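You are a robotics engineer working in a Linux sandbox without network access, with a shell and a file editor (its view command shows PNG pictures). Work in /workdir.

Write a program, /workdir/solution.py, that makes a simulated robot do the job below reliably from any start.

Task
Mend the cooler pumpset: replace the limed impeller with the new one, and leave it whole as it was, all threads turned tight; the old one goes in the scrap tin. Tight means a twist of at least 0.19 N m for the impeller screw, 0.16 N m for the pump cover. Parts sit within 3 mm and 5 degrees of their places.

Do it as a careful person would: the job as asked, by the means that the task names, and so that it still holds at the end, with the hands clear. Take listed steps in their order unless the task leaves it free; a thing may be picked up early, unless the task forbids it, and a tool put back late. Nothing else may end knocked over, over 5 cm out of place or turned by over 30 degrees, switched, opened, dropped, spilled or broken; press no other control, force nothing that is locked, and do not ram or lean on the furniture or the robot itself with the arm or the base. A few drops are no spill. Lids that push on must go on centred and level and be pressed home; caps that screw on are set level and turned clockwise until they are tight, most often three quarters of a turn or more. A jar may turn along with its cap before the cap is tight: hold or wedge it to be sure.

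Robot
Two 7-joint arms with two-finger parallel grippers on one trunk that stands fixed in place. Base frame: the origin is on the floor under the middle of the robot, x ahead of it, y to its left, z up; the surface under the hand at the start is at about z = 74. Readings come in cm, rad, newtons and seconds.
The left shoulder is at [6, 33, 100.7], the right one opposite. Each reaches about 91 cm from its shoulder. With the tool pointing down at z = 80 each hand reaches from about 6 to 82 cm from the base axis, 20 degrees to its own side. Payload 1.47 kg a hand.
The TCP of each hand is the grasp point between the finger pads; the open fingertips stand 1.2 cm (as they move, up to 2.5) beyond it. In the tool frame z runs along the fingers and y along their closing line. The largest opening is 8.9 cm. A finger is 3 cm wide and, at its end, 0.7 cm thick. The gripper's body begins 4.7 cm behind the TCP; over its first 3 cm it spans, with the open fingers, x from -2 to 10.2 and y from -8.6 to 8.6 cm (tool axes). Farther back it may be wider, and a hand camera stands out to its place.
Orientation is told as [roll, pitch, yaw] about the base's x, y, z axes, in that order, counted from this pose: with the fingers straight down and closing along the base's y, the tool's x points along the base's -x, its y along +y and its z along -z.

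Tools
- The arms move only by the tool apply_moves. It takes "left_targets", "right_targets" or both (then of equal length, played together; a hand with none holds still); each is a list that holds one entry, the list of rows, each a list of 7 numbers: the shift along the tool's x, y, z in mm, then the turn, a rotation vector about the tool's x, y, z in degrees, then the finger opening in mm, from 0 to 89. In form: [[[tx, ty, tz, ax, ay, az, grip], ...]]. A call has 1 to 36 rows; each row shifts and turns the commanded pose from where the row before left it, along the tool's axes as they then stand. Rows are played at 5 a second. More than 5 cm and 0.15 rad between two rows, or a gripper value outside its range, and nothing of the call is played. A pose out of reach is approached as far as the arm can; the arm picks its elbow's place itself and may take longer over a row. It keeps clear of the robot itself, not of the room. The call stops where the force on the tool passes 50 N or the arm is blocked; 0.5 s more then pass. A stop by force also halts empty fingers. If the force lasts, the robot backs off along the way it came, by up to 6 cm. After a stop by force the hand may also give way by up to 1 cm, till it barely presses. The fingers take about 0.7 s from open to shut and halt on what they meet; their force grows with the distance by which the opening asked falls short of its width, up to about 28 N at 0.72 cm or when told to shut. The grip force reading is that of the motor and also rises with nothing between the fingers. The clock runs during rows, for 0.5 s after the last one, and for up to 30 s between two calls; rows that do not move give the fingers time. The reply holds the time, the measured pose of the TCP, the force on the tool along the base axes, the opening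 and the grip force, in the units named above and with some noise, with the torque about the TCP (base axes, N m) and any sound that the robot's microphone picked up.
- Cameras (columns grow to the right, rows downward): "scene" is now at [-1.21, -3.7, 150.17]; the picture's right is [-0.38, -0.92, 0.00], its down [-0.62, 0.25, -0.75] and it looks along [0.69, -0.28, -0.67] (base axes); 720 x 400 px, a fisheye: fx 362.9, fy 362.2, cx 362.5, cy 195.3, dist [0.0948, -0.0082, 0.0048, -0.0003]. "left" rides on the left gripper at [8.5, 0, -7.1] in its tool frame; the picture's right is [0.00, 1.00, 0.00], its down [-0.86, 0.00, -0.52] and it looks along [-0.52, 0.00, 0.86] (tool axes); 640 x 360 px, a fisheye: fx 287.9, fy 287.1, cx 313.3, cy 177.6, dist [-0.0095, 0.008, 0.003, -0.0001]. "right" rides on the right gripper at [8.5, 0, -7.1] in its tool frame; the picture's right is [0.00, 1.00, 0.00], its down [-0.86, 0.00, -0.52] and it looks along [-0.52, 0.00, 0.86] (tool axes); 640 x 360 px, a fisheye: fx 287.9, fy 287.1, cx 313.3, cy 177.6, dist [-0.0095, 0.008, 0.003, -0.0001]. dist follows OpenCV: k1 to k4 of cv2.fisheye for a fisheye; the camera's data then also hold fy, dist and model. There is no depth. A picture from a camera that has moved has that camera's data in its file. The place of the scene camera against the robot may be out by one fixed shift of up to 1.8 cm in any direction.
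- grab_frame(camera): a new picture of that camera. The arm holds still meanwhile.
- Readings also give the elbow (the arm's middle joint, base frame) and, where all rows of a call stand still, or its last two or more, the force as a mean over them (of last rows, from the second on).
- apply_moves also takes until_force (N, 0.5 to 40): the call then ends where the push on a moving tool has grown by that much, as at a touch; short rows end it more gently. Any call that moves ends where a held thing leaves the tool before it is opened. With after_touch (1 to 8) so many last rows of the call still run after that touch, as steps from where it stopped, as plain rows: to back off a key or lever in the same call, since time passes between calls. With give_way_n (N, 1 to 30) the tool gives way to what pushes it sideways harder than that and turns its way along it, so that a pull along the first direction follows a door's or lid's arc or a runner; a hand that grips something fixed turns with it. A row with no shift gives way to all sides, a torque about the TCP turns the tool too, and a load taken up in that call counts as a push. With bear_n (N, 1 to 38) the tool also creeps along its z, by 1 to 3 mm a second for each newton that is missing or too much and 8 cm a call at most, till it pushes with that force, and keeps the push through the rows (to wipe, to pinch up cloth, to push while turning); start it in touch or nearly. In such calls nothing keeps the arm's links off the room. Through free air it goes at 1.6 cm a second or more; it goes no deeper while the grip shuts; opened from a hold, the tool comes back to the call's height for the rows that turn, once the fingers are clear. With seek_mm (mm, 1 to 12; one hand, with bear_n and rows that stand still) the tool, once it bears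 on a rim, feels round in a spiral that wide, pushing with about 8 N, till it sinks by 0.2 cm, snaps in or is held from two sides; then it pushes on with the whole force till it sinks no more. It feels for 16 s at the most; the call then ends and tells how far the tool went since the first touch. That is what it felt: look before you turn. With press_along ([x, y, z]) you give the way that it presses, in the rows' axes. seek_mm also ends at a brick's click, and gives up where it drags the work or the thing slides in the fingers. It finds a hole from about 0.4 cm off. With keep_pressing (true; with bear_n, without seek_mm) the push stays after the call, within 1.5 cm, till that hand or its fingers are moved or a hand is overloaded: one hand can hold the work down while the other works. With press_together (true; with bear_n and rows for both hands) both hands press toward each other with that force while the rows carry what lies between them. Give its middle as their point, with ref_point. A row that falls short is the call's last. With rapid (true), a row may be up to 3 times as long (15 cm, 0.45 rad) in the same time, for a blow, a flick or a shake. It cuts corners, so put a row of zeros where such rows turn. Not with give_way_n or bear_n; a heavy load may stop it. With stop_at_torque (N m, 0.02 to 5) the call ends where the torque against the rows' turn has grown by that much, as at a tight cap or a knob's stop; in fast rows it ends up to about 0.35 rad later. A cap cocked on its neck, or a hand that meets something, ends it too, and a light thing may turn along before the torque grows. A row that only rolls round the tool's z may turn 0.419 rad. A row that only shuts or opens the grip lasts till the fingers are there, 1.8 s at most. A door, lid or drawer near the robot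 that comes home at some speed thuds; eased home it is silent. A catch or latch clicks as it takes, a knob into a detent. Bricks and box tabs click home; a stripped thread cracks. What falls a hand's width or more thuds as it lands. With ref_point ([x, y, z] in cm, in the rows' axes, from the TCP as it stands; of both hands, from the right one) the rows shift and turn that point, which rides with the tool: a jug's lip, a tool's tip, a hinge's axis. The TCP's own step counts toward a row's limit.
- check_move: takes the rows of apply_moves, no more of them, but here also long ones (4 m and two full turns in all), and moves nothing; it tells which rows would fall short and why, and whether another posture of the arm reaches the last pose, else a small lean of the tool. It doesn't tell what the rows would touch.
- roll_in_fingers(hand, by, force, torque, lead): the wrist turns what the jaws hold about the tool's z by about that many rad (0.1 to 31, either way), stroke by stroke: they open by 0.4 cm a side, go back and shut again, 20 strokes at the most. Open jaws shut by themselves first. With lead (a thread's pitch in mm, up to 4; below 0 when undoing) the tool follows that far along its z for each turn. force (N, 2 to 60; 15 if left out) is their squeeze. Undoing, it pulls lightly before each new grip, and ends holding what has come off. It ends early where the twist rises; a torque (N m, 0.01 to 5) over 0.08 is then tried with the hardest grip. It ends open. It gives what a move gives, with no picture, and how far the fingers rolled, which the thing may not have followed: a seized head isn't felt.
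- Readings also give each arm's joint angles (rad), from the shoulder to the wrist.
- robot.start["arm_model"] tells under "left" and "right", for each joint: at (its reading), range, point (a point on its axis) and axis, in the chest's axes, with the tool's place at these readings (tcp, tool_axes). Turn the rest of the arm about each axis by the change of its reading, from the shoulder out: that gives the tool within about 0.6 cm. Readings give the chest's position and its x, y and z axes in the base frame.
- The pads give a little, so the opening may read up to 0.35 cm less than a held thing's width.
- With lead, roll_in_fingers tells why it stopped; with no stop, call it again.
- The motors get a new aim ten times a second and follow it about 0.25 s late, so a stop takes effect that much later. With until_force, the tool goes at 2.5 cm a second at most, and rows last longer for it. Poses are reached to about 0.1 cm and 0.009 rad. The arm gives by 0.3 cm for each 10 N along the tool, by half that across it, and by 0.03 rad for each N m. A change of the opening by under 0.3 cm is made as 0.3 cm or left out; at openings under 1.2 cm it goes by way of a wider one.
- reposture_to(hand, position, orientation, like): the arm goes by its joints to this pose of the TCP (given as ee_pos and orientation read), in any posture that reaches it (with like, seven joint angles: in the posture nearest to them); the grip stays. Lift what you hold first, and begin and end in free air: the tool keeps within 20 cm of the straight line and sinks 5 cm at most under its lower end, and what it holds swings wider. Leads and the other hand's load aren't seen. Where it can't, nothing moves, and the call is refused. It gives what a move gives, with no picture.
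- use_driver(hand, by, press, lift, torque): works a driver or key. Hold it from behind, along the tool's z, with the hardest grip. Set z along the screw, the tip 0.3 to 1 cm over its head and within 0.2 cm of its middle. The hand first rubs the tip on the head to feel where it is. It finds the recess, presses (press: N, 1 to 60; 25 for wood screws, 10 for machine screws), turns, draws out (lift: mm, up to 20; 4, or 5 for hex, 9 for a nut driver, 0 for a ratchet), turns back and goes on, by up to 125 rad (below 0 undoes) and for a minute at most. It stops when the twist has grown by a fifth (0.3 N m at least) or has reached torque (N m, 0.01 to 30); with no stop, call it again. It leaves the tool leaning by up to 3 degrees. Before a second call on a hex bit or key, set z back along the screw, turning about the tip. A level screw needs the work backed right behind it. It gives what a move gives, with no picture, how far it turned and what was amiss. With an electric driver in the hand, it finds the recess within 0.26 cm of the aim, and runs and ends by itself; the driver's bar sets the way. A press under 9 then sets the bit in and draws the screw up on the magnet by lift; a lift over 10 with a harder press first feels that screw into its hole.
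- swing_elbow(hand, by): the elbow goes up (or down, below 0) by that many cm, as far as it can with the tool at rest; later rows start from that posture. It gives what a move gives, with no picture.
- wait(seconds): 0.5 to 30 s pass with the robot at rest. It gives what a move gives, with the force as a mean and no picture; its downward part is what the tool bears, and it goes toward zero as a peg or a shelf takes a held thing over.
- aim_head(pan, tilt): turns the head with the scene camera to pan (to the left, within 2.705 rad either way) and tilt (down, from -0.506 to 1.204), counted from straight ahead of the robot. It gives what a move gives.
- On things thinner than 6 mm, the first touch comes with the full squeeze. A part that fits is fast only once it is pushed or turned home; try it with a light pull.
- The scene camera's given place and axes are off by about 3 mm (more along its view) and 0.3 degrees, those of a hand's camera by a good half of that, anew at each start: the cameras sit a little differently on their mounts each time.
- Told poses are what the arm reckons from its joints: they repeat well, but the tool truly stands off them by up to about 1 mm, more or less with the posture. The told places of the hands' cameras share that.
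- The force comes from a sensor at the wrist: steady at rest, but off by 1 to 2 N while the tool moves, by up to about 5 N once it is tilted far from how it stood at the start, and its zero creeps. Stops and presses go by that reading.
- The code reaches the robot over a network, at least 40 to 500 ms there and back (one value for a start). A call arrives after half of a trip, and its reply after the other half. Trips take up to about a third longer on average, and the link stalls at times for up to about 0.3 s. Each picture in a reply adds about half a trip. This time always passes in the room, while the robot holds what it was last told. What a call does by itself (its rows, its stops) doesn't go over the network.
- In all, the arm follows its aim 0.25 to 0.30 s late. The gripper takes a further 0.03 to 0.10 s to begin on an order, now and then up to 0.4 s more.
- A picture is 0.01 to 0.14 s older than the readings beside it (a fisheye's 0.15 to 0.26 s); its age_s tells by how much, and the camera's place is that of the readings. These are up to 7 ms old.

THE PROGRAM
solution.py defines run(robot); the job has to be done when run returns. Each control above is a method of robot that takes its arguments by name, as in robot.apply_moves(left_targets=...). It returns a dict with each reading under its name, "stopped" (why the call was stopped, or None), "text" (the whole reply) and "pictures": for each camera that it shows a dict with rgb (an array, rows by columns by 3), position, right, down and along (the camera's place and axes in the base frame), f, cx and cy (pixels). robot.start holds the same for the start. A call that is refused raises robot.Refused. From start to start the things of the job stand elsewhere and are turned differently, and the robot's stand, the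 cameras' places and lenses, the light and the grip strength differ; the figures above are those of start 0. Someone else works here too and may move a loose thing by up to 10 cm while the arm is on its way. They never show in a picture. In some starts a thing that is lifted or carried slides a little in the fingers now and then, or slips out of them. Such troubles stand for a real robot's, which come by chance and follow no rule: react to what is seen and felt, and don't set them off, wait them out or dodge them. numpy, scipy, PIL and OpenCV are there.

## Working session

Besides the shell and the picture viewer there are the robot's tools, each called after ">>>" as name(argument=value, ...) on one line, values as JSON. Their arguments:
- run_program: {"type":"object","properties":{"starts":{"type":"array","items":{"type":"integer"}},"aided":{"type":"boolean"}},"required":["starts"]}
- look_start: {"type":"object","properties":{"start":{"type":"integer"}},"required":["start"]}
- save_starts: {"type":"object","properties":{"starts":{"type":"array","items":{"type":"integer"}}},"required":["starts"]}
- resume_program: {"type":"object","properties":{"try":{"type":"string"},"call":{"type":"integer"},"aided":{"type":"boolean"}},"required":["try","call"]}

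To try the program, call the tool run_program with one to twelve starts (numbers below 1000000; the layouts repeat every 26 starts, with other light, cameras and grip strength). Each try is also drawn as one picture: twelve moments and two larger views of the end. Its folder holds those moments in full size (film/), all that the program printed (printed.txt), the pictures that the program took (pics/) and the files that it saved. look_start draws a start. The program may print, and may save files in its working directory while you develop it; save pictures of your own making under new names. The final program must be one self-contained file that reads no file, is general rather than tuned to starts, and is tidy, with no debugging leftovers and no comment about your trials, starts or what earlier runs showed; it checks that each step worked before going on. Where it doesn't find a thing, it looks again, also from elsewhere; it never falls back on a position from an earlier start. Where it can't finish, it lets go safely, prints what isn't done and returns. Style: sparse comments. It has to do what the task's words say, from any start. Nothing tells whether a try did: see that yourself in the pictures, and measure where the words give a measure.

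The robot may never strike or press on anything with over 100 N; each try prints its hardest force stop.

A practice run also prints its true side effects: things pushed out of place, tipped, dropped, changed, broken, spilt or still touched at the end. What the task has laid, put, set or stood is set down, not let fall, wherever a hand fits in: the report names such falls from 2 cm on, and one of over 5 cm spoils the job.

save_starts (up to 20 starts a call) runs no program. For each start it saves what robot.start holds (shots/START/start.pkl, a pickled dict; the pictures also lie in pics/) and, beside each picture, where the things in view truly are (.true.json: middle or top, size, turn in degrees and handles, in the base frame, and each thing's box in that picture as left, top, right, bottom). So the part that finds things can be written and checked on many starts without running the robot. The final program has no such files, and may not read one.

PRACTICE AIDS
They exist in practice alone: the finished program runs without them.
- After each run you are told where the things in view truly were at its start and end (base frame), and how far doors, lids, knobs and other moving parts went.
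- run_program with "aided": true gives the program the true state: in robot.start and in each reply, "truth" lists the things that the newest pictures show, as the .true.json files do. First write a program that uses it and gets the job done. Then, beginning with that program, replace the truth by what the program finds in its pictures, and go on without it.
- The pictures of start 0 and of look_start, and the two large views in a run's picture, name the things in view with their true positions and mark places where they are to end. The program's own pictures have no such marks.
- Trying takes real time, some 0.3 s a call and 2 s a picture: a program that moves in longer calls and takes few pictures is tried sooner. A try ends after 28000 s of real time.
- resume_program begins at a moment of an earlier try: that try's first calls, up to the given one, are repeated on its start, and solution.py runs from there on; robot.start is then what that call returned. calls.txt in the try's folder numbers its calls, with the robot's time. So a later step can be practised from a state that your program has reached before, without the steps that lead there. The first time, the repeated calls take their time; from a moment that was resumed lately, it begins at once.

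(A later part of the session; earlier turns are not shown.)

>>> run_program(starts=[417,418,420,422,423,424,395,401,405,407], aided=true)

```text
start 417: the program ran to its end; ended at 879 s after 263 calls; force stops 0; side effects: none; picture: runs/033_start417/film.png
truly, at the start (base frame, cm): new impeller middle [47.8, -23.1, 75.4], turned 95.0 degrees; pump cover middle [65.0, -10.0, 90.6], turned -90.0 degrees; pump strainer middle [65.0, -10.0, 91.3], turned -90.0 degrees; kpump scrap top [60.7, 18.5, 74.4], turned -53.0 degrees
truly, at the end (base frame, cm): new impeller middle [47.8, -23.1, 75.4], turned 95.0 degrees; pump cover middle [50.1, -9.9, 75.9], turned 52.0 degrees; pump strainer middle [56.0, -29.9, 77.8], turned -151.0 degrees; limed impeller middle [65.0, -10.0, 90.3], turned -90.0 degrees; kpump scrap top [60.7, 18.5, 74.4], turned -53.0 degrees; stubby screwdriver middle [68.7, -37.0, 79.5], turned -177.0 degrees
Trouble: the screwdriver does not turn the screw.
Trouble: the fingers missed the screwdriver.
Trouble: the screwdriver slipped out of the fingers.
Trouble: the screwdriver has slid in the fingers.

start 418: the program ran to its end; ended at 596 s after 202 calls; force stops 0; side effects: none; picture: runs/033_start418/film.png
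truly, at the start (base frame, cm): new impeller middle [51.7, -17.9, 75.4], turned 44.0 degrees; pump cover middle [65.0, 0.0, 90.6], turned -90.0 degrees; pump strainer middle [65.0, 0.0, 91.3], turned -90.0 degrees; kpump scrap top [69.0, 30.1, 74.4], turned -95.0 degrees
truly, at the end (base frame, cm): new impeller middle [51.7, -17.9, 75.4], turned 44.0 degrees; pump cover middle [56.0, -30.0, 75.9], turned 19.0 degrees; pump strainer middle [49.9, -5.9, 77.8], turned -133.0 degrees; limed impeller middle [65.0, 0.0, 90.3], turned -91.0 degrees; kpump scrap top [69.0, 30.1, 74.4], turned -95.0 degrees; stubby screwdriver middle [69.4, -27.0, 79.5], turned -8.0 degrees; scrap tin middle [69.0, 30.1, 75.6], turned -95.0 degrees

start 420: the program ran to its end; ended at 695 s after 208 calls; force stops 1, the hardest at 50 N; side effects: none; picture: runs/033_start420/film.png
truly, at the start (base frame, cm): new impeller middle [51.9, 1.9, 75.4], turned 11.0 degrees; pump cover middle [65.0, 5.0, 90.6], turned -90.0 degrees; pump strainer middle [65.0, 5.0, 91.3], turned -90.0 degrees; kpump scrap top [67.1, 35.4, 74.4], turned -121.0 degrees
truly, at the end (base frame, cm): new impeller middle [51.9, 1.9, 75.4], turned 11.0 degrees; pump cover middle [48.1, 12.0, 75.9], turned -30.0 degrees; pump strainer middle [65.9, 20.9, 77.8], turned -122.0 degrees; limed impeller middle [65.0, 5.0, 90.3], turned -90.0 degrees; kpump scrap top [67.1, 35.4, 74.4], turned -121.0 degrees; scrap tin middle [67.1, 35.4, 75.6], turned -121.0 degrees; stubby screwdriver middle [68.7, -22.0, 79.5], turned -179.0 degrees

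start 422: the program ran to its end; ended at 704 s after 202 calls; force stops 0; side effects: none; picture: runs/033_start422/film.png
truly, at the start (base frame, cm): new impeller middle [60.6, -24.5, 75.4], turned 86.0 degrees; pump cover middle [65.0, -10.0, 90.6], turned -90.0 degrees; pump strainer middle [65.0, -10.0, 91.3], turned -90.0 degrees; kpump scrap top [57.6, 23.6, 74.4], turned -113.0 degrees
truly, at the end (base frame, cm): new impeller middle [60.6, -24.5, 75.4], turned 86.0 degrees; pump cover middle [56.0, -36.0, 75.9], turned 21.0 degrees; pump strainer middle [49.9, -10.0, 77.8], turned -128.0 degrees; limed impeller middle [65.0, -10.0, 90.3], turned -90.0 degrees; kpump scrap top [57.6, 23.6, 74.4], turned -113.0 degrees; stubby screwdriver middle [68.7, -37.0, 79.5], turned -174.0 degrees; scrap tin middle [57.6, 23.6, 75.6], turned -113.0 degrees

start 423: the program ran to its end; ended at 612 s after 200 calls; force stops 0; side effects: none; picture: runs/033_start423/film.png
truly, at the start (base frame, cm): new impeller middle [59.7, -23.3, 75.4], turned -57.0 degrees; pump cover middle [65.0, -10.0, 90.6], turned -90.0 degrees; pump strainer middle [65.0, -10.0, 91.3], turned -90.0 degrees; kpump scrap top [65.3, 20.6, 74.4], turned -98.0 degrees; stubby screwdriver middle [69.0, -36.6, 79.5], turned 90.0 degrees
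truly, at the end (base frame, cm): new impeller middle [59.7, -23.3, 75.4], turned -57.0 degrees; pump cover middle [56.0, -34.0, 75.9], turned 23.0 degrees; pump strainer middle [50.0, -10.0, 77.8], turned -129.0 degrees; limed impeller middle [65.0, -10.0, 90.3], turned -90.0 degrees; kpump scrap top [65.3, 20.6, 74.4], turned -98.0 degrees; stubby screwdriver middle [68.6, -36.9, 79.5], turned 175.0 degrees; scrap tin middle [65.3, 20.6, 75.6], turned -98.0 degrees

start 424: the program ran to its end; ended at 593 s after 196 calls; force stops 0; side effects: none; picture: runs/033_start424/film.png
truly, at the start (base frame, cm): new impeller middle [76.9, -12.1, 75.4], turned 62.0 degrees; pump cover middle [65.0, -5.0, 90.6], turned -90.0 degrees; pump strainer middle [65.0, -5.0, 91.3], turned -90.0 degrees; kpump scrap top [73.0, 18.1, 74.4], turned -83.0 degrees
truly, at the end (base frame, cm): new impeller middle [76.9, -12.1, 75.4], turned 62.0 degrees; pump cover middle [50.1, -8.0, 75.9], turned 49.0 degrees; pump strainer middle [56.0, -22.0, 77.8], turned -148.0 degrees; limed impeller middle [65.0, -5.0, 90.3], turned -91.0 degrees; kpump scrap top [73.0, 18.1, 74.4], turned -83.0 degrees; stubby screwdriver middle [69.4, -32.0, 79.5], turned -12.0 degrees

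start 395: the program ran to its end; ended at 644 s after 202 calls; force stops 0; side effects: none; picture: runs/033_start395/film.png
truly, at the start (base frame, cm): new impeller middle [45.4, -19.8, 75.4], turned -34.0 degrees; pump cover middle [65.0, -5.0, 90.6], turned -90.0 degrees; pump strainer middle [65.0, -5.0, 91.3], turned -90.0 degrees; kpump scrap top [62.9, 14.4, 74.4], turned -127.0 degrees; scrap tin middle [62.9, 14.4, 75.6], turned -127.0 degrees
truly, at the end (base frame, cm): new impeller middle [45.4, -19.8, 75.4], turned -34.0 degrees; pump cover middle [50.0, -8.1, 75.9], turned 50.0 degrees; pump strainer middle [55.9, -22.1, 77.8], turned -148.0 degrees; limed impeller middle [65.0, -5.0, 90.3], turned -90.0 degrees; kpump scrap top [62.9, 14.4, 74.4], turned -127.0 degrees; stubby screwdriver middle [69.3, -32.0, 79.5], turned -4.0 degrees

start 401: the program ran to its end; ended at 909 s after 319 calls; force stops 0; side effects: none; picture: runs/033_start401/film.png
truly, at the start (base frame, cm): new impeller middle [49.2, -18.9, 75.4], turned 52.0 degrees; pump cover middle [65.0, -10.0, 90.6], turned -90.0 degrees; pump strainer middle [65.0, -10.0, 91.3], turned -90.0 degrees; kpump scrap top [63.5, 23.9, 74.4], turned -51.0 degrees
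truly, at the end (base frame, cm): new impeller middle [49.2, -18.9, 75.4], turned 52.0 degrees; pump cover middle [50.1, -6.0, 75.9], turned 58.0 degrees; pump strainer middle [56.1, -27.9, 77.8], turned -151.0 degrees; limed impeller middle [65.0, -10.0, 90.3], turned -90.0 degrees; kpump scrap top [63.5, 23.9, 74.4], turned -51.0 degrees; stubby screwdriver middle [68.7, -37.0, 79.5], turned 180.0 degrees; scrap tin middle [63.5, 23.9, 75.6], turned -51.0 degrees
Trouble: the screwdriver slipped out of the fingers.
Trouble: the screwdriver has slid in the fingers.

start 405: the program ran to its end; ended at 605 s after 196 calls; force stops 0; side effects: none; picture: runs/033_start405/film.png
truly, at the start (base frame, cm): new impeller middle [56.2, -28.8, 75.4], turned 135.0 degrees; pump cover middle [65.0, -10.0, 90.6], turned -90.0 degrees; pump strainer middle [65.0, -10.0, 91.3], turned -90.0 degrees; kpump scrap top [60.3, 8.7, 74.4], turned -100.0 degrees
truly, at the end (base frame, cm): new impeller middle [56.2, -28.8, 75.4], turned 135.0 degrees; pump cover middle [56.0, -40.1, 75.9], turned 16.0 degrees; pump strainer middle [50.0, -10.0, 77.8], turned -129.0 degrees; limed impeller middle [65.0, -10.0, 90.3], turned -90.0 degrees; kpump scrap top [60.3, 8.7, 74.4], turned -100.0 degrees; stubby screwdriver middle [68.6, -36.9, 79.5], turned 174.0 degrees

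start 407: the program ran to its end; ended at 1358 s after 610 calls; force stops 0; side effects: none; picture: runs/033_start407/film.png
truly, at the start (base frame, cm): new impeller middle [57.2, -18.2, 75.4], turned -148.0 degrees; pump cover middle [70.0, -15.0, 90.6], turned -90.0 degrees; pump strainer middle [70.0, -15.0, 91.3], turned -90.0 degrees; kpump scrap top [73.9, 15.6, 74.4], turned -99.0 degrees
truly, at the end (base frame, cm): new impeller middle [57.2, -18.2, 75.4], turned -148.0 degrees; impeller screw middle [70.0, -15.0, 91.4], turned -105.0 degrees; pump cover middle [52.0, -8.1, 75.9], turned 58.0 degrees; pump strainer middle [57.9, -29.9, 77.8], turned -147.0 degrees; limed impeller middle [70.0, -15.0, 90.3], turned -90.0 degrees; kpump scrap top [73.9, 15.6, 74.4], turned -99.0 degrees; stubby screwdriver middle [74.4, -42.0, 79.5], turned 3.0 degrees
Trouble: the screwdriver slipped out of the fingers.
Trouble: the screwdriver slipped out of the fingers.
Trouble: the screwdriver slipped out of the fingers.
```

```bash
cd /workdir; python3 drv2.py 033 | cut -c1-200
```

```text
033_start395 L 5 off 32s from [ 0.04  0.09] to [-0.12  0.02  0.17] tilt [-0.10 -0.20] w 3.12 rel [ 0.01 -0.29  2.47] 84  turned: -2.409
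033_start395 L 5 on  26s from [ 0.03  0.01] to [ 0.06  0.08 -0.09] tilt [ 0.10 -0.10] w 3.12 rel [-0.03  0.41  2.42] 83 the twist has grown turned: 2.251 
033_start395 L 5 off 32s from [-0.04  0.08] to [-0.08  0.01  0.01] tilt [-0.10  0.10] w 3.12 rel [-0.00  0.41  2.39] 83  turned: -2.426
033_start395 L 5 on  26s from [-0.03  0.02] to [ 0.00  0.08  0.02] tilt [-0.10  0.10] w 3.12 rel [ 0.02  0.37  2.49] 83 the twist has grown turned: 1.71 
033_start395 L 5 off 31s from [ 0.01  0.05] to [-0.02 -0.00  0.04] tilt [ 0.00  0.20] w 3.12 rel [-0.04  0.37  2.40] 83  turned: -2.426
033_start395 L 5 on  21s from [-0.02  0.04] to [-0.02  0.05 -0.10] tilt [-0.20 -0.10] w 3.12 rel [ 0.00  0.34  2.37] 83 the twist has grown turned: 0.332 
033_start401 L11 off 31s from [-0.00  0.06] to [-0.02 -0.04  0.17] tilt [ 0.20 -0.20] w 3.08 rel [-0.08 -0.35  2.53] 83  turned: -2.426
033_start401 L11 on  25s from [ 0.01  0.02] to [ 0.05 -0.02 -0.05] tilt [ 0.10  0.00] w 3.08 rel [-0.13  0.41  2.38] 83 the twist has grown turned: 2.478 
033_start401 L11 off 34s from [-0.02  0.02] to [-0.09  0.15  0.13] tilt [ 0.00  0.00] w 3.11 rel [-0.15  0.42  2.43] 83  turned: -2.426
033_start401 L11 on  25s from [-0.00  0.07] to [ 0.02 -0.07 -0.08] tilt [ 0.20 -0.20] w 3.11 rel [-0.06  0.38  2.36] 83 the twist has grown turned: 2.251 
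033_start401 L11 off 33s from [-0.04 -0.02] to [-0.00  0.00  0.06] tilt [-0.10  0.20] w 3.08 rel [ 0.03  0.33  2.45] 84  turned: -2.426
033_start401 L11 on  25s from [-0.07  0.02] to [ 0.07 -0.11 -0.05] tilt [ 0.20 -0.10] w 3.11 rel [-0.16 -0.38  2.41] 83 the twist has grown turned: 2.251 
033_start405 L15 off 28s from [ 0.08  0.00] to [-0.08 -0.18  0.14] tilt [-0.10 -0.20] w 3.12 rel [ 0.01 -0.42  2.51] 82  turned: -2.426
033_start405 L15 on  24s from [ 0.06  0.01] to [-0.09  0.02 -0.05] tilt [-0.20  0.10] w 3.12 rel [ 0.01 -0.43  2.40] 83 the twist has grown turned: 2.496 
033_start405 L15 off 30s from [ 0.04  0.05] to [-0.05 -0.03  0.09] tilt [-0.10  0.00] w 3.12 rel [-0.01 -0.36  2.46] 83  turned: -2.426
033_start405 L15 on  23s from [-0.04  0.07] to [-0.02 -0.02 -0.08] tilt [ 0.10  0.10] w 3.12 rel [ 0.03 -0.34  2.36] 83 the twist has grown turned: 1.955 
033_start405 L15 off 28s from [ 0.06  0.07] to [-0.10  0.06  0.05] tilt [ 0.10  0.20] w 3.12 rel [ 0.03 -0.35  2.39] 84  turned: -2.426
033_start405 L15 on  26s from [ 0.02  0.02] to [-0.02  0.06 -0.13] tilt [-0.10  0.20] w 3.12 rel [-0.01 -0.33  2.37] 83 the twist has grown turned: 1.92 
033_start407 L17 off 26s from [ 0.00  0.00] to [-0.12 -0.00  0.12] tilt [-0.10  0.20] w 3.14 rel [ 0.01 -0.42  2.45] 83  turned: -2.426
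033_start407 L17 on  23s from [-0.04  0.03] to [-0.11  0.05  0.01] tilt [ 0.00  0.10] w 3.14 rel [-0.06  0.29  2.53] 83 the twist has grown turned: 2.531 
033_start417 L 1 off 60s from [ 0.06 -0.09] to [-0.85  1.20 -1.39] tilt [-0.10 -0.10] w 3.12 rel [-1.19 -0.23  5.37] 84 the bit has slid off the head turned: 0.0 
033_start417 L 1 off 24s from [-0.15 -0.12] to [-1.19  0.96 -1.30] tilt [ 0.00  0.10] w 3.12 rel [-1.20 -0.20  5.35] 84 the bit has slid off the head turned: -0.628 
033_start417 L 1 off 46s from [ 0.00 -0.10] to [-1.00  1.14 -1.39] tilt [-0.30  0.10] w 3.12 rel [-1.24 -0.23  5.35] 84 the bit has slid off the head turned: 0.0 
033_start417 L 1 off 19s from [-0.22 -0.17] to [-0.49  1.37 -1.15] tilt [-0.10 -0.30] w 3.12 rel [-1.38 -0.23  5.74] 84 the bit has slid off the head turned: -0.087 
033_start417 L 1 off 26s from [-0.01 -0.12] to [-0.02 -0.16  0.12] tilt [ 0.10  0.10] w 3.12 rel [-0.03 -0.17  2.43] 83  turned: -2.409
033_start417 L 1 on  23s from [-0.02 -0.07] to [-0.02 -0.17  0.00] tilt [ 0.10 -0.20] w 3.08 rel [-0.06 -0.20  2.45] 83 the twist has grown turned: 1.955 
033_start418 L 2 off 28s from [-0.01 -0.03] to [ 0.11 -0.03  0.19] tilt [ 0.80 -2.00] w 3.12 rel [ 0.02 -0.40  2.38] 84  turned: -2.426
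033_start418 L 2 on  25s from [-0.04  0.02] to [ 0.23  0.09  0.04] tilt [ 1.10 -1.50] w 3.12 rel [-0.26  0.47  2.54] 81 the twist has grown turned: 2.478 
033_start418 L 2 off 30s from [ 0.03 -0.04] to [ 0.03  0.12  0.21] tilt [ 1.00 -1.50] w 3.12 rel [-0.19  0.32  2.45] 83  turned: -2.409
033_start418 L 2 on  20s from [-0.07 -0.05] to [ 0.04  0.03 -0.07] tilt [ 1.20 -1.60] w 3.12 rel [-0.10  0.35  2.37] 82 the twist has grown turned: 1.414 
033_start418 L 2 off 34s from [-0.03 -0.01] to [-0.09  0.14  0.02] tilt [ 1.20 -1.90] w 3.12 rel [-0.19  0.41  2.38] 82  turned: -2.409
033_start418 L 2 on  26s from [ 0.01 -0.02] to [ 0.10  0.11  0.01] tilt [ 1.00 -1.70] w 3.12 rel [-0.12  0.39  2.43] 81 the twist has grown turned: 1.955 
033_start420 L 4 off 31s from [ 0.02 -0.01] to [ 0.75 -0.02  0.03] tilt [ 3.20 -5.60] w 3.14 rel [-0.11 -0.41  2.43] 85  turned: -2.426
033_start420 L 4 off 56s from [-0.18 -0.06] to [ 0.62 -0.63 -0.90] tilt [ 2.80 -5.10] w 3.14 rel [-0.07 -0.39  2.42] 85 the force on the tool passed its limit at 50 N (the readings
033_start420 L 4 off 19s from [-0.06 -0.00] to [ 0.13  0.17 -0.07] tilt [ 3.10 -5.40] w 3.07 rel [-0.19 -0.42  2.30] 86  stops so far: 1, the hardest at 50 N turned: -2.426
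033_start420 L 4 on  23s from [ 0.01 -0.07] to [-0.02  0.01 -0.03] tilt [ 3.30 -5.50] w 3.14 rel [-0.01 -0.34  2.47] 87 the twist has grown stops so far: 1, the hardest at 50 N tur
033_start420 L 4 off 34s from [-0.10 -0.01] to [-0.09 -0.08  0.09] tilt [ 3.50 -5.50] w 3.14 rel [ 0.07 -0.37  2.40] 87  stops so far: 1, the hardest at 50 N turned: -2.426
033_start420 L 4 on  27s from [ 0.03  0.01] to [-0.07  0.00 -0.06] tilt [ 3.30 -5.50] w 3.14 rel [ 0.08 -0.40  2.39] 87 the twist has grown stops so far: 1, the hardest at 50 N tur
033_start420 L 4 off 34s from [-0.03 -0.01] to [-0.00  0.04  0.10] tilt [ 3.20 -5.50] w 3.14 rel [-0.04 -0.40  2.49] 87  stops so far: 1, the hardest at 50 N turned: -2.426
033_start420 L 4 on  23s from [-0.09 -0.02] to [-0.04  0.16 -0.04] tilt [ 3.40 -5.70] w 3.14 rel [ 0.06 -0.26  2.37] 89 the twist has grown stops so far: 1, the hardest at 50 N tur
033_start422 L 6 off 68s from [ 0.07  0.04] to [ 0.07  0.07  0.12] tilt [ 0.00  0.20] w 3.13 rel [ 0.03 -0.35  2.45] 83  turned: -2.426
033_start422 L 6 on  23s from [ 0.17  0.05] to [ 0.05  0.10 -0.10] tilt [ 0.20  0.20] w 3.13 rel [ 0.04 -0.33  2.34] 84 the twist has grown turned: 2.583 
033_start422 L 6 off 28s from [ 0.10  0.10] to [ 0.06  0.10  0.15] tilt [-0.20  0.00] w 3.13 rel [-0.07 -0.42  2.46] 83  turned: -2.409
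033_start422 L 6 on  26s from [ 0.01  0.09] to [-0.01  0.11  0.01] tilt [ 0.20  0.20] w 3.13 rel [ 0.07 -0.37  2.49] 83 the twist has grown turned: 1.693 
033_start422 L 6 off 27s from [ 0.07  0.05] to [-0.01  0.02  0.00] tilt [ 0.10 -0.20] w 3.13 rel [-0.00 -0.35  2.42] 83  turned: -2.426
033_start422 L 6 on  26s from [ 0.05  0.07] to [ 0.06  0.09 -0.04] tilt [ 0.00  0.20] w 3.09 rel [ 0.01 -0.38  2.46] 83 the twist has grown turned: 2.269 
033_start423 L 7 off 36s from [ 0.01  0.07] to [-0.02 -0.10  0.18] tilt [-0.10  0.10] w 3.12 rel [-0.04 -0.37  2.41] 84  turned: -2.426
033_start423 L 7 on  24s from [ 0.07  0.03] to [ 0.06  0.16 -0.06] tilt [ 0.10 -0.10] w 3.12 rel [-0.10 -0.41  2.47] 84 the twist has grown turned: 2.583 
033_start423 L 7 off 25s from [ 0.02  0.01] to [-0.13  0.01  0.15] tilt [-0.20  0.00] w 3.12 rel [-0.04 -0.39  2.48] 83  turned: -2.426
033_start423 L 7 on  46s from [-0.00  0.11] to [ 0.02  0.17 -0.12] tilt [ 0.10  0.20] w 3.12 rel [ 0.05 -0.41  2.40] 84 the twist has grown turned: 1.414 
033_start423 L 7 off 28s from [-0.02  0.05] to [-0.17 -0.05  0.13] tilt [ 0.00  0.10] w 3.12 rel [ 0.12 -0.39  2.44] 83  turned: -2.409
033_start423 L 7 on  26s from [-0.07  0.10] to [-0.05  0.12 -0.06] tilt [ 0.00  0.10] w 3.12 rel [-0.00 -0.39  2.40] 84 the twist has grown turned: 1.902 
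033_start424 L 8 off 31s from [ 0.02 -0.04] to [ 0.00 -0.07  0.11] tilt [ 0.10  0.00] w 3.13 rel [-0.01 -0.36  2.39] 83  turned: -2.409
033_start424 L 8 on  24s from [ 0.05  0.00] to [-0.09  0.06 -0.02] tilt [ 0.10  0.10] w 3.13 rel [ 0.09  0.40  2.51] 83 the twist has grown turned: 2.269 
033_start424 L 8 off 28s from [ 0.06  0.04] to [-0.15 -0.12  0.11] tilt [ 0.10  0.10] w 3.13 rel [ 0.09  0.35  2.33] 83  turned: -2.426
033_start424 L 8 on  26s from [ 0.05 -0.01] to [-0.06  0.20 -0.02] tilt [ 0.00  0.20] w 3.13 rel [ 0.10  0.40  2.43] 82 the twist has grown turned: 1.955 
033_start424 L 8 off 30s from [ 0.06  0.11] to [-0.01 -0.06  0.13] tilt [ 0.10  0.10] w 3.13 rel [ 0.10  0.29  2.38] 84  turned: -2.426
033_start424 L 8 on  43s from [ 0.07  0.03] to [-0.11  0.15 -0.03] tilt [ 0.00 -0.10] w 3.15 rel [ 0.01  0.47  2.48] 82 the twist has grown turned: 0.07 
```

```bash
cd /workdir && for s in 418 420 407; do grep ">> rock" runs/033_start$s/log.txt | head -6; done; grep -A22 -m1 ">> sight screwdriver" runs/033_start418/log.txt | sed 's/ J \([-0-9.]* \)\{7\}/ /' | cut -c1-150
```

```text
   >> rock [ 69.15 -26.94  81.97] [ 68.97 -27.05  81.99] [ 69.16 -26.99  81.98]
   >> rock [ 69.07 -26.91  81.95] [ 69.09 -27.04  81.94] [ 69.07 -26.87  81.95]
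   >> rock [ 69.17 -27.    82.01] [ 68.98 -26.97  82.03] [ 69.16 -26.96  81.99]
   >> rock [ 69.12 -27.02  81.99] [ 69.13 -27.1   81.99] [ 69.11 -26.95  81.96]
   >> rock [ 68.88 -26.87  81.97] [ 68.88 -26.97  81.98] [ 68.9  -26.85  81.96]
   >> rock [ 68.89 -26.93  81.97] [ 69.07 -26.9   81.96] [ 68.83 -26.95  82.01]
   >> rock [ 69.07 -22.16  81.93] [ 68.95 -22.19  81.93] [ 69.13 -22.17  81.91]
   >> rock [ 69.08 -22.12  81.93] [ 69.07 -22.17  81.95] [ 69.08 -22.01  81.94]
   >> rock [ 69.11 -22.08  81.92] [ 68.93 -22.11  81.96] [ 69.15 -22.1   81.97]
   >> rock [ 69.01 -22.06  81.94] [ 68.99 -22.12  81.97] [ 69.06 -21.97  81.95]
   >> rock [ 68.94 -22.01  82.01] [ 68.92 -22.06  82.01] [ 68.95 -21.89  82.  ]
   >> rock [ 68.95 -21.96  81.94] [ 69.05 -21.95  81.95] [ 68.83 -21.99  82.01]
   >> rock [ 73.95 -41.91  81.99] [ 73.88 -41.92  82.01] [ 74.07 -41.91  82.  ]
   >> rock [ 73.98 -41.91  81.98] [ 73.98 -42.02  82.  ] [ 73.99 -41.82  81.98]
   >> rock [ 73.97 -42.    81.99] [ 73.85 -42.02  81.99] [ 74.07 -42.01  81.97]
   >> rock [ 73.98 -42.    81.98] [ 73.98 -42.06  81.98] [ 73.96 -41.88  82.01]
   >> rock [ 73.99 -42.01  81.97] [ 74.01 -42.06  81.97] [ 73.94 -41.91  81.97]
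   >> rock [ 74.   -42.02  82.01] [ 74.16 -41.99  81.99] [ 73.94 -42.    81.99]
   >> sight screwdriver [ 69.15 -26.93  74.76] 0.87
   >> flats -0.77
50 t122.2 R r1  [69.18, -26.95, 87.62] [ 0.2  0.  89.2] F [0.0, -0.2, 0.1] Tz 0.0 w 5.4 
51 t125.2 R r12 {'until_force': 5.0} [69.16, -26.94, 81.97] [ 0.2  0.  89.2] F [0.1, 0.1, 0.0] Tz 0.0 w 5.4 
52 t126.9 R r1  [69.15, -26.94, 81.97] [ 0.2  0.  89.2] F [-0.3, 0.1, 0.0] Tz 0.0 w 3.45 
        T stubby screwdriver [69.1, -26.6, 79.5] tilt 84 yaw 101.0 rel [-0.34  0.04  2.47]
53 t127.9 R r2  [68.97, -27.05, 81.99] [-0.8  0.  89.1] F [7.3, 0.0, -0.2] Tz -0.01 w 3.45 
        T stubby screwdriver [69.0, -26.7, 79.6] tilt 83 yaw 89.0 rel [-0.35  0.01  2.39]
54 t128.9 R r2  [69.16, -26.99, 81.98] [ 0.8  0.1 89.2] F [-9.7, -0.7, 3.2] Tz 0.0 w 3.45 
        T stubby screwdriver [69.1, -26.6, 79.5] tilt 83 yaw 102.0 rel [-0.39  0.03  2.48]
55 t129.7 R r1  [69.13, -26.98, 81.98] [ 0.3  0.1 89.2] F [-1.0, -0.1, 0.1] Tz 0.0 w 3.45 
   >> rock [ 69.15 -26.94  81.97] [ 68.97 -27.05  81.99] [ 69.16 -26.99  81.98]
56 t132.7 R r8  [69.07, -26.91, 81.95] [ -0.2   0.  179.4] F [0.4, 0.3, -0.6] Tz 0.01 w 3.12 
        T stubby screwdriver [69.1, -26.6, 79.5] tilt 84 yaw 89.0 rel [ 0.03 -0.3   2.45]
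57 t133.7 R r2  [69.09, -27.04, 81.94] [ -0.8   0.1 179.6] F [1.0, 3.7, 0.2] Tz 0.01 w 3.12 
        T stubby screwdriver [69.0, -26.7, 79.5] tilt 83 yaw 88.0 rel [-0.1  -0.31  2.44]
58 t134.7 R r2  [69.07, -26.87, 81.95] [  0.2   0.  179.1] F [-0.6, -3.8, 0.9] Tz 0.01 w 3.12 
        T stubby screwdriver [69.1, -26.6, 79.5] tilt 84 yaw 89.0 rel [ 0.03 -0.28  2.45]
59 t135.5 R r1  [69.07, -26.89, 81.95] [ -0.1   0.  179.3] F [0.4, -0.3, 0.0] Tz 0.0 w 3.12 
   >> rock [ 69.07 -26.91  81.95] [ 69.09 -27.04  81.94] [ 69.07 -26.87  81.95]
60 t137.7 R r5  [69.1, -27.01, 81.94] [ -0.1   0.  179.3] F [-0.7, -0.2, -0.1] Tz 0.0 w 3.12 
        T stubby screwdriver [69.1, -26.6, 79.5] tilt 83 yaw 89.0 rel [-0.01 -0.41  2.44]
61 t139.5 R r6  [69.04, -26.93, 87.2] [ -0.1   0.  179.3] F [-0.1, 0.1, -1.0] Tz 0.0 w 3.12 
```

```bash
cd /workdir && ls && cat show.sh && cat mkfinal.sh && wc -l src/*.py && diff -r src src_031 | head -150
```

```text
a.txt
b.txt
c_.py
colstat.py
dbg.py
drv.py
drv2.py
drv3.py
drv4.py
drv5.py
ds.pkl
ds.py
dsl.py
e1.py
ed.py
ev.py
evs.sh
fin.py
final_031.py
final_try.py
geo.py
joint.py
lg.py
lib0.py
main1.py
mk.sh
mkfinal.sh
mock.py
mock2.py
mock3.py
mock4.py
mont.py
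ovl.py
ovl2.py
par.sh
pics
rep.py
rep2.py
rep3.py
runs
scr.py
shots
show.sh
slides.py
solution.py
src
src_019
src_020
src_021
src_022
src_023
src_025
src_026e
src_027
src_029
src_030
src_031
start0
summ.py
sv.py
sv2.py
sv3.py
sv4.py
sv5.py
sv6.py
t1.py
t10.py
t11.py
t2.py
t3.py
t4.py
t5.py
t6.py
t7.py
t8.py
t9.py
tv.py
tv2.py
tv3.py
tv4.py
v
show () 
{ 
    grep -B$2 -A$3 "TROUBLE.*$4" runs/$1/log.txt | grep -v " T \(leaf\|oil\)" | sed 's/ J \([-0-9.]* \)\{7\}/ /; s/stopped in row/@/; s/ (right hand)//; s/ (left hand)//; s/until_force/uf/; s/  */ /g' | cut -c1-190
}
cat src/a_vision.py src/b_arm.py src/c_bench.py src/d_hands.py src/e_job.py | grep -v '^ *log(' > ${1:-solution.py}
python3 -c "import ast;ast.parse(open('${1:-solution.py}').read())"
  351 src/a_vision.py
  246 src/b_arm.py
  291 src/c_bench.py
  340 src/d_hands.py
  380 src/e_job.py
   10 src/t_drive.py
   26 src/t_drops.py
   16 src/t_geo.py
   89 src/t_loop.py
   84 src/t_tumble.py
   53 src/z_dev.py
 1886 total
diff -r src/a_vision.py src_031/a_vision.py
335,336c335,336
<         Driver('screwdriver', [(0.72, 0.0), (1.87, 9.35)], ('yellow', [(1.7, 8.65), (1.2, 9.45)]), middle=7.0,
<                width=3.25, grip=7.19, entry=4.5),
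---
>         Driver('screwdriver', [(0.72, 0.0), (1.87, 9.35)], ('yellow', Driver.HANDLE[2:]), middle=7.0, width=3.25,
>                grip=7.19, entry=4.5),
diff -r src/d_hands.py src_031/d_hands.py
31,40d30
<     def rock(self, arm):
<         """Rocks a gripped part in its hole; returns the middle between the places where it holds the hand back."""
<         start, ends = replace(arm.aim, p=arm.pose.p), []
<         for side in (0.5, -0.5):
<             arm.go(replace(start, p=start.p + side * start.axes[:, 1]), None)
<             ends.append(arm.pose.p)
<         arm.go(start)
<         log('rock', start.p, *ends)
<         return np.mean(ends, 0)
< 
46,47c36,37
<             closing, middle = pose.axes[:, 1], self.rock(arm) if part is self.driver else arm.pose.p
<             pose = replace(pose, p=pose.p + closing * ((middle - pose.p) @ closing), yaw=pose.yaw + turn)
---
>             closing = pose.axes[:, 1]
>             pose = replace(pose, p=pose.p + closing * ((arm.pose.p - pose.p) @ closing), yaw=pose.yaw + turn)
49,50d38
<         if part is self.driver:
<             self.shut(arm, part, *moves)
Only in src: t_drive.py
```

```bash
cd /workdir && ls runs | tail -30 && for s in 407 401 417; do echo "=== $s"; cat runs/033_start$s/printed.txt | tail -30; done
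```

```text
030_start410
030_start411
030_start412
030_start413
031_start414
031_start415
031_start416
031_start417
031_start418
031_start419
031_start420
031_start421
031_start422
031_start423
031_start424
031_start425
032_start414
032_start417
032_start419
032_start425
033_start395
033_start401
033_start405
033_start407
033_start417
033_start418
033_start420
033_start422
033_start423
033_start424
=== 407
Trouble: the screwdriver slipped out of the fingers.
Trouble: the screwdriver slipped out of the fingers.
Trouble: the screwdriver slipped out of the fingers.
=== 401
Trouble: the screwdriver slipped out of the fingers.
Trouble: the screwdriver has slid in the fingers.
=== 417
Trouble: the screwdriver does not turn the screw.
Trouble: the fingers missed the screwdriver.
Trouble: the screwdriver slipped out of the fingers.
Trouble: the screwdriver has slid in the fingers.
```

```bash
cd /workdir && source show.sh; show 033_start407 14 3 "slipped"; echo ======; show 033_start401 14 3 "slipped"; echo =====; show 033_start417 14 3 "slipped"
```

```text
90 t232.2 R r2 [74.16, -41.99, 81.99] [ -0.7 0. -84.5] F [-9.3, 0.1, 3.8] Tz 0.02 w 3.14 
 T stubby screwdriver [74.5, -41.9, 79.5] tilt 84 yaw 3.0 rel [0.06 0.38 2.49]
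91 t233.3 R r2 [73.94, -42.0, 81.99] [ 1. -0.1 -84.6] F [11.0, 0.6, 0.4] Tz -0.01 w 3.14 
 T stubby screwdriver [74.3, -41.9, 79.6] tilt 83 yaw 3.0 rel [0.07 0.32 2.4 ]
92 t234.3 R r1 [73.99, -41.99, 81.98] [ 0.2 -0.1 -84.6] F [0.8, 0.1, 0.4] Tz 0.0 w 3.14 
 T stubby screwdriver [74.3, -41.9, 79.5] tilt 83 yaw 3.0 rel [0.07 0.31 2.48]
 >> rock [ 74. -42.02 82.01] [ 74.16 -41.99 81.99] [ 73.94 -42. 81.99]
93 t236.6 R r5 [74.01, -41.98, 81.98] [ 0.2 -0.1 -84.6] F [0.1, -0.2, 0.3] Tz 0.01 w 3.14 
 T stubby screwdriver [74.4, -41.9, 79.5] tilt 83 yaw 2.0 rel [0.05 0.39 2.48]
94 t238.6 R r6 [74.01, -41.94, 87.14] [ 0.2 -0.1 -84.6] F [-0.4, -0.2, -0.9] Tz 0.0 w 3.14 
 T stubby screwdriver [74.3, -41.9, 84.7] tilt 84 yaw 2.0 rel [0.02 0.28 2.44]
 >> route right screwdriver 0 [ 74. -42. 87.] [ 70. -15. 103.] [88, 88, 88, 88, 88, 89, 95, 96, 100, 102, 102, 102]
95 t242.1 R r18 [71.23, -23.06, 99.52] [ -0.1 0.2 -35.5] F [-0.1, 0.0, 0.3] Tz 0.01 w 0.0 @ 13: the held thing left the tool heard: thud
 T stubby screwdriver [70.0, -28.8, 75.7] tilt 32 yaw -51.0 
 >> TROUBLE the screwdriver slipped out of the fingers
 >> route right None 0 [ 71. -23. 100.] [ 75. -19. 98.] [99, 99, 99, 98, 98, 98, 98, 98, 98]
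96 t246.9 R r15 [74.82, -18.92, 97.8] [ 5. 14.2 -150.9] F [-0.4, 0.0, 0.2] Tz 0.01 w 8.9 
 T stubby screwdriver [70.2, -28.4, 75.6] tilt 22 yaw -50.0 
--
 >> route right None 0 [ 70. -31. 86.] [ 64. -29. 85.] [87, 87, 87, 87, 87, 87, 87]
158 t421.1 R r16 [64.41, -28.98, 84.47] [ -5.3 -14. 25.6] F [-0.1, 0.0, -0.1] Tz 0.02 w 8.9 
159 grab_frame {'camera': 'right'}
 >> check screwdriver [ 70.02 -27.29 75.57] [ 74.6 -32.4 74.71] [-0.66 0.74 0.12] 0.72
 >> across screwdriver 82.99 13.15 Pose(p=array([ 70.33, -27.56, 76.92]), yaw=np.float64(-48.59577179841625), tilt=array([15. , 13.23, 0. ])) 102.99 0.0
 >> route right None 0 [ 64. -29. 84.] [ 70. -28. 90.] [89, 89, 89, 89, 89, 89, 89, 89, 89, 89, 89, 89, 89, 91, 91, 91, 91, 91]
160 t430.1 R r30 [70.23, -27.6, 90.25] [ 0. 20.1 -48.6] F [0.1, 0.4, 0.1] Tz 0.02 w 5.7 
161 t438.1 R r36 {'uf': 3.0} [70.25, -27.52, 79.55] [ 0.1 20. -48.6] F [-0.1, 0.0, 0.1] Tz 0.01 w 5.7 
162 t440.7 R r9 {'uf': 3.0} [70.26, -27.49, 76.94] [ 0.1 20. -48.6] F [0.1, 0.3, -0.1] Tz 0.02 w 5.7 
163 t442.7 R r2 [70.26, -27.47, 76.96] [ 0.1 20. -48.6] F [0.1, 0.4, 0.0] Tz 0.03 w 3.52 
 T stubby screwdriver [71.7, -29.2, 75.7] tilt 19 yaw -49.0 rel [-2.55 -0.07 0.41]
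 >> route right screwdriver 1 [ 70. -28. 77.] [41. 14. 80.] [97, 97, 97, 97, 97, 97, 96, 89, 88, 85, 83, 83, 83, 83, 83, 83, 82, 82, 81, 81, 81, 81, 81]
164 t451.3 R r36 [40.93, 14.18, 81.7] [ 0.1 12.7 -63.6] F [-0.2, 0.1, 0.2] Tz 0.0 w 0.51 @ 36: the held thing left the tool
 T stubby screwdriver [37.0, 24.1, 75.3] tilt 156 yaw 112.0 
 >> TROUBLE the screwdriver slipped out of the fingers
165 t452.8 R r1 [40.96, 14.14, 81.69] [ 0.1 12.7 -63.7] F [-0.5, 0.1, 0.2] Tz 0.0 w 2.08 
 T stubby screwdriver [37.3, 24.5, 75.0] tilt 154 yaw 118.0 
 >> route right None 0 [41. 14. 82.] [43. 17. 86.] [83, 83, 83, 85, 86, 86]
--
 T stubby screwdriver [75.1, -42.6, 84.3] tilt 84 yaw 42.0 rel [-2.35 0.2 2.5 ]
548 t1178.5 R r35 {'uf': 5.85} [74.41, -43.81, 86.91] [ 0.2 67.9 -110.6] F [-0.7, 0.3, -0.5] Tz -0.06 w 3.55 @ 7: TOUCH
 T stubby screwdriver [75.1, -42.5, 83.8] tilt 83 yaw 43.0 rel [-2.33 0.17 2.53]
549 t1180.1 R r31 {'uf': 5.85} [74.41, -43.82, 86.91] [ 0.2 68. -110.6] F [-0.5, 0.4, -0.1] Tz -0.05 w 3.55 @ 4: TOUCH
 >> hole screwdriver [ 0.8 -0.67 0. ] 4.64
550 t1181.2 R r2 [74.51, -43.52, 87.37] [ 0.2 67.9 -110.7] F [-0.5, -0.1, -1.6] Tz -0.05 w 3.55 
 T stubby screwdriver [75.2, -42.2, 84.3] tilt 84 yaw 43.0 rel [-2.29 0.17 2.53]
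551 t1183.5 R r35 {'uf': 5.85} [74.52, -43.54, 86.93] [ 0.2 67.9 -110.6] F [-0.7, 0.2, -0.6] Tz -0.07 w 3.55 @ 7: TOUCH
 T stubby screwdriver [75.2, -42.2, 83.8] tilt 83 yaw 43.0 rel [-2.34 0.16 2.56]
552 t1185.1 R r32 {'uf': 5.85} [74.52, -43.55, 86.93] [ 0.2 68. -110.6] F [-0.8, 0.3, -0.5] Tz -0.09 w 3.55 @ 4: TOUCH
 >> hole screwdriver [ 0.99 -0.36 0. ] 4.66
 >> route right screwdriver 0 [ 75. -44. 87.] [41. 15. 80.] [89, 89, 89, 89, 89, 87, 86, 87, 85, 85, 86, 86, 85, 85, 85, 86, 85, 85, 84, 84, 82, 81, 81, 81, 81]
553 t1192.8 R r35 [40.79, 14.85, 81.03] [ -0.3 -22.2 -65.7] F [-0.4, 0.1, -0.2] Tz 0.02 w 0.19 @ 34: the held thing left the tool
 T stubby screwdriver [37.1, 2.6, 75.3] tilt 118 yaw -6.0 
 >> TROUBLE the screwdriver slipped out of the fingers
 >> route right None 0 [41. 15. 81.] [43. 18. 86.] [84, 84, 84, 84, 85, 86, 86, 86]
554 t1197.4 R r16 [42.81, 17.68, 86.07] [ -0.1 -0.2 -125.8] F [-0.1, 0.0, -0.2] Tz 0.0 w 8.9 
 T stubby screwdriver [37.0, 2.5, 75.3] tilt 114 yaw -6.0 
======
 T stubby screwdriver [69.4, -36.9, 79.5] tilt 84 yaw 8.0 rel [0.02 0.41 2.46]
161 t474.1 R r2 [69.15, -37.0, 81.98] [ -0.9 0. -80.5] F [-8.7, -1.3, 4.0] Tz 0.0 w 3.11 
 T stubby screwdriver [69.5, -36.9, 79.5] tilt 84 yaw 8.0 rel [0.04 0.4 2.47]
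162 t475.3 R r2 [68.87, -37.01, 82.02] [ 0.7 -0.1 -80.4] F [9.4, -0.4, 0.2] Tz 0.01 w 3.11 
 T stubby screwdriver [69.3, -37.0, 79.6] tilt 83 yaw 8.0 rel [-0.06 0.4 2.43]
163 t476.2 R r1 [69.0, -37.03, 81.98] [ -0.2 0. -80.4] F [-0.2, -0.8, 1.8] Tz 0.01 w 3.11 
 T stubby screwdriver [69.4, -37.0, 79.5] tilt 84 yaw 8.0 rel [-0.04 0.41 2.48]
 >> rock [ 69. -36.99 81.96] [ 69.15 -37. 81.98] [ 68.87 -37.01 82.02]
164 t478.4 R r5 [69.01, -36.93, 81.98] [ -0.2 0. -80.4] F [0.4, -0.6, 0.4] Tz 0.0 w 3.11 
165 t480.3 R r6 [69.01, -36.93, 87.12] [ -0.2 0. -80.4] F [0.1, -0.9, -0.9] Tz -0.01 w 3.11 
 T stubby screwdriver [69.4, -37.0, 84.7] tilt 84 yaw 8.0 rel [-0.13 0.38 2.42]
 >> route right screwdriver 0 [ 69. -37. 87.] [ 65. -10. 103.] [88, 88, 88, 88, 88, 89, 95, 96, 100, 102, 102, 102]
166 t483.8 R r18 [66.19, -17.53, 100.52] [ 0.1 0. -29. ] F [0.3, -0.4, 0.5] Tz 0.0 w 0.0 @ 13: the held thing left the tool heard: thud
 T stubby screwdriver [67.3, -24.6, 75.6] tilt 21 yaw 50.0 
 >> TROUBLE the screwdriver slipped out of the fingers
 >> route right None 0 [ 66. -18. 101.] [ 69. -20. 86.] [106, 106, 105, 104, 104, 104, 104, 104, 104, 104, 104, 104]
167 t489.4 R r22 [68.59, -20.01, 86.12] [ 0. -0.1 134.4] F [0.1, -0.6, 0.2] Tz 0.01 w 8.87 
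 T stubby screwdriver [67.3, -24.6, 75.6] tilt 22 yaw 51.0 
=====
 T stubby screwdriver [69.4, -37.0, 79.5] tilt 84 yaw -18.0 rel [0.09 0.35 2.5 ]
147 t526.5 R r2 [69.07, -37.02, 82.02] [ -0.7 -0.2 -103.4] F [-9.1, 1.4, 4.9] Tz -0.02 w 3.12 
148 t527.8 R r2 [68.85, -36.99, 82.02] [ 0.8 0. -103.5] F [8.4, -0.8, -0.4] Tz -0.01 w 3.12 
 T stubby screwdriver [69.3, -37.0, 79.5] tilt 83 yaw -17.0 rel [0.1 0.4 2.53]
149 t528.9 R r1 [68.98, -37.02, 82.01] [ 0.1 -0.1 -103.5] F [-0.2, 0.1, 0.9] Tz 0.0 w 3.12 
 T stubby screwdriver [69.4, -37.0, 79.5] tilt 84 yaw -18.0 rel [0.12 0.4 2.51]
 >> rock [ 69.03 -37. 82. ] [ 69.07 -37.02 82.02] [ 68.85 -36.99 82.02]
150 t531.4 R r5 [68.93, -37.02, 81.91] [ 0. -0.1 -103.5] F [0.2, 0.0, -0.3] Tz -0.01 w 3.12 
 T stubby screwdriver [69.4, -37.0, 79.5] tilt 83 yaw -18.0 rel [0.13 0.45 2.41]
151 t533.5 R r6 [68.94, -37.02, 87.23] [ 0.1 -0.1 -103.4] F [0.1, 0.2, -1.3] Tz -0.01 w 3.12 
 T stubby screwdriver [69.4, -37.1, 84.8] tilt 83 yaw -18.0 rel [0.03 0.46 2.43]
 >> route right screwdriver 0 [ 69. -37. 87.] [ 65. -10. 102.] [88, 88, 88, 88, 88, 88, 89, 95, 96, 101, 102, 102, 102]
152 t537.3 R r19 [66.2, -17.76, 100.58] [ 0. 0.1 -30.8] F [0.6, 0.2, -0.3] Tz 0.0 w 0.0 @ 14: the held thing left the tool heard: thud
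 T stubby screwdriver [72.1, -21.6, 76.3] tilt 77 yaw 74.0 
 >> TROUBLE the screwdriver slipped out of the fingers
 >> route right None 0 [ 66. -18. 101.] [ 69. -20. 86.] [106, 106, 105, 104, 104, 104, 104, 104, 104, 104, 104, 104]
153 t543.2 R r22 [68.64, -20.23, 86.15] [ 0.1 0.1 134.3] F [0.2, 0.1, -0.4] Tz -0.01 w 8.87 
 T stubby screwdriver [72.3, -21.1, 75.4] tilt 78 yaw 74.0 
```

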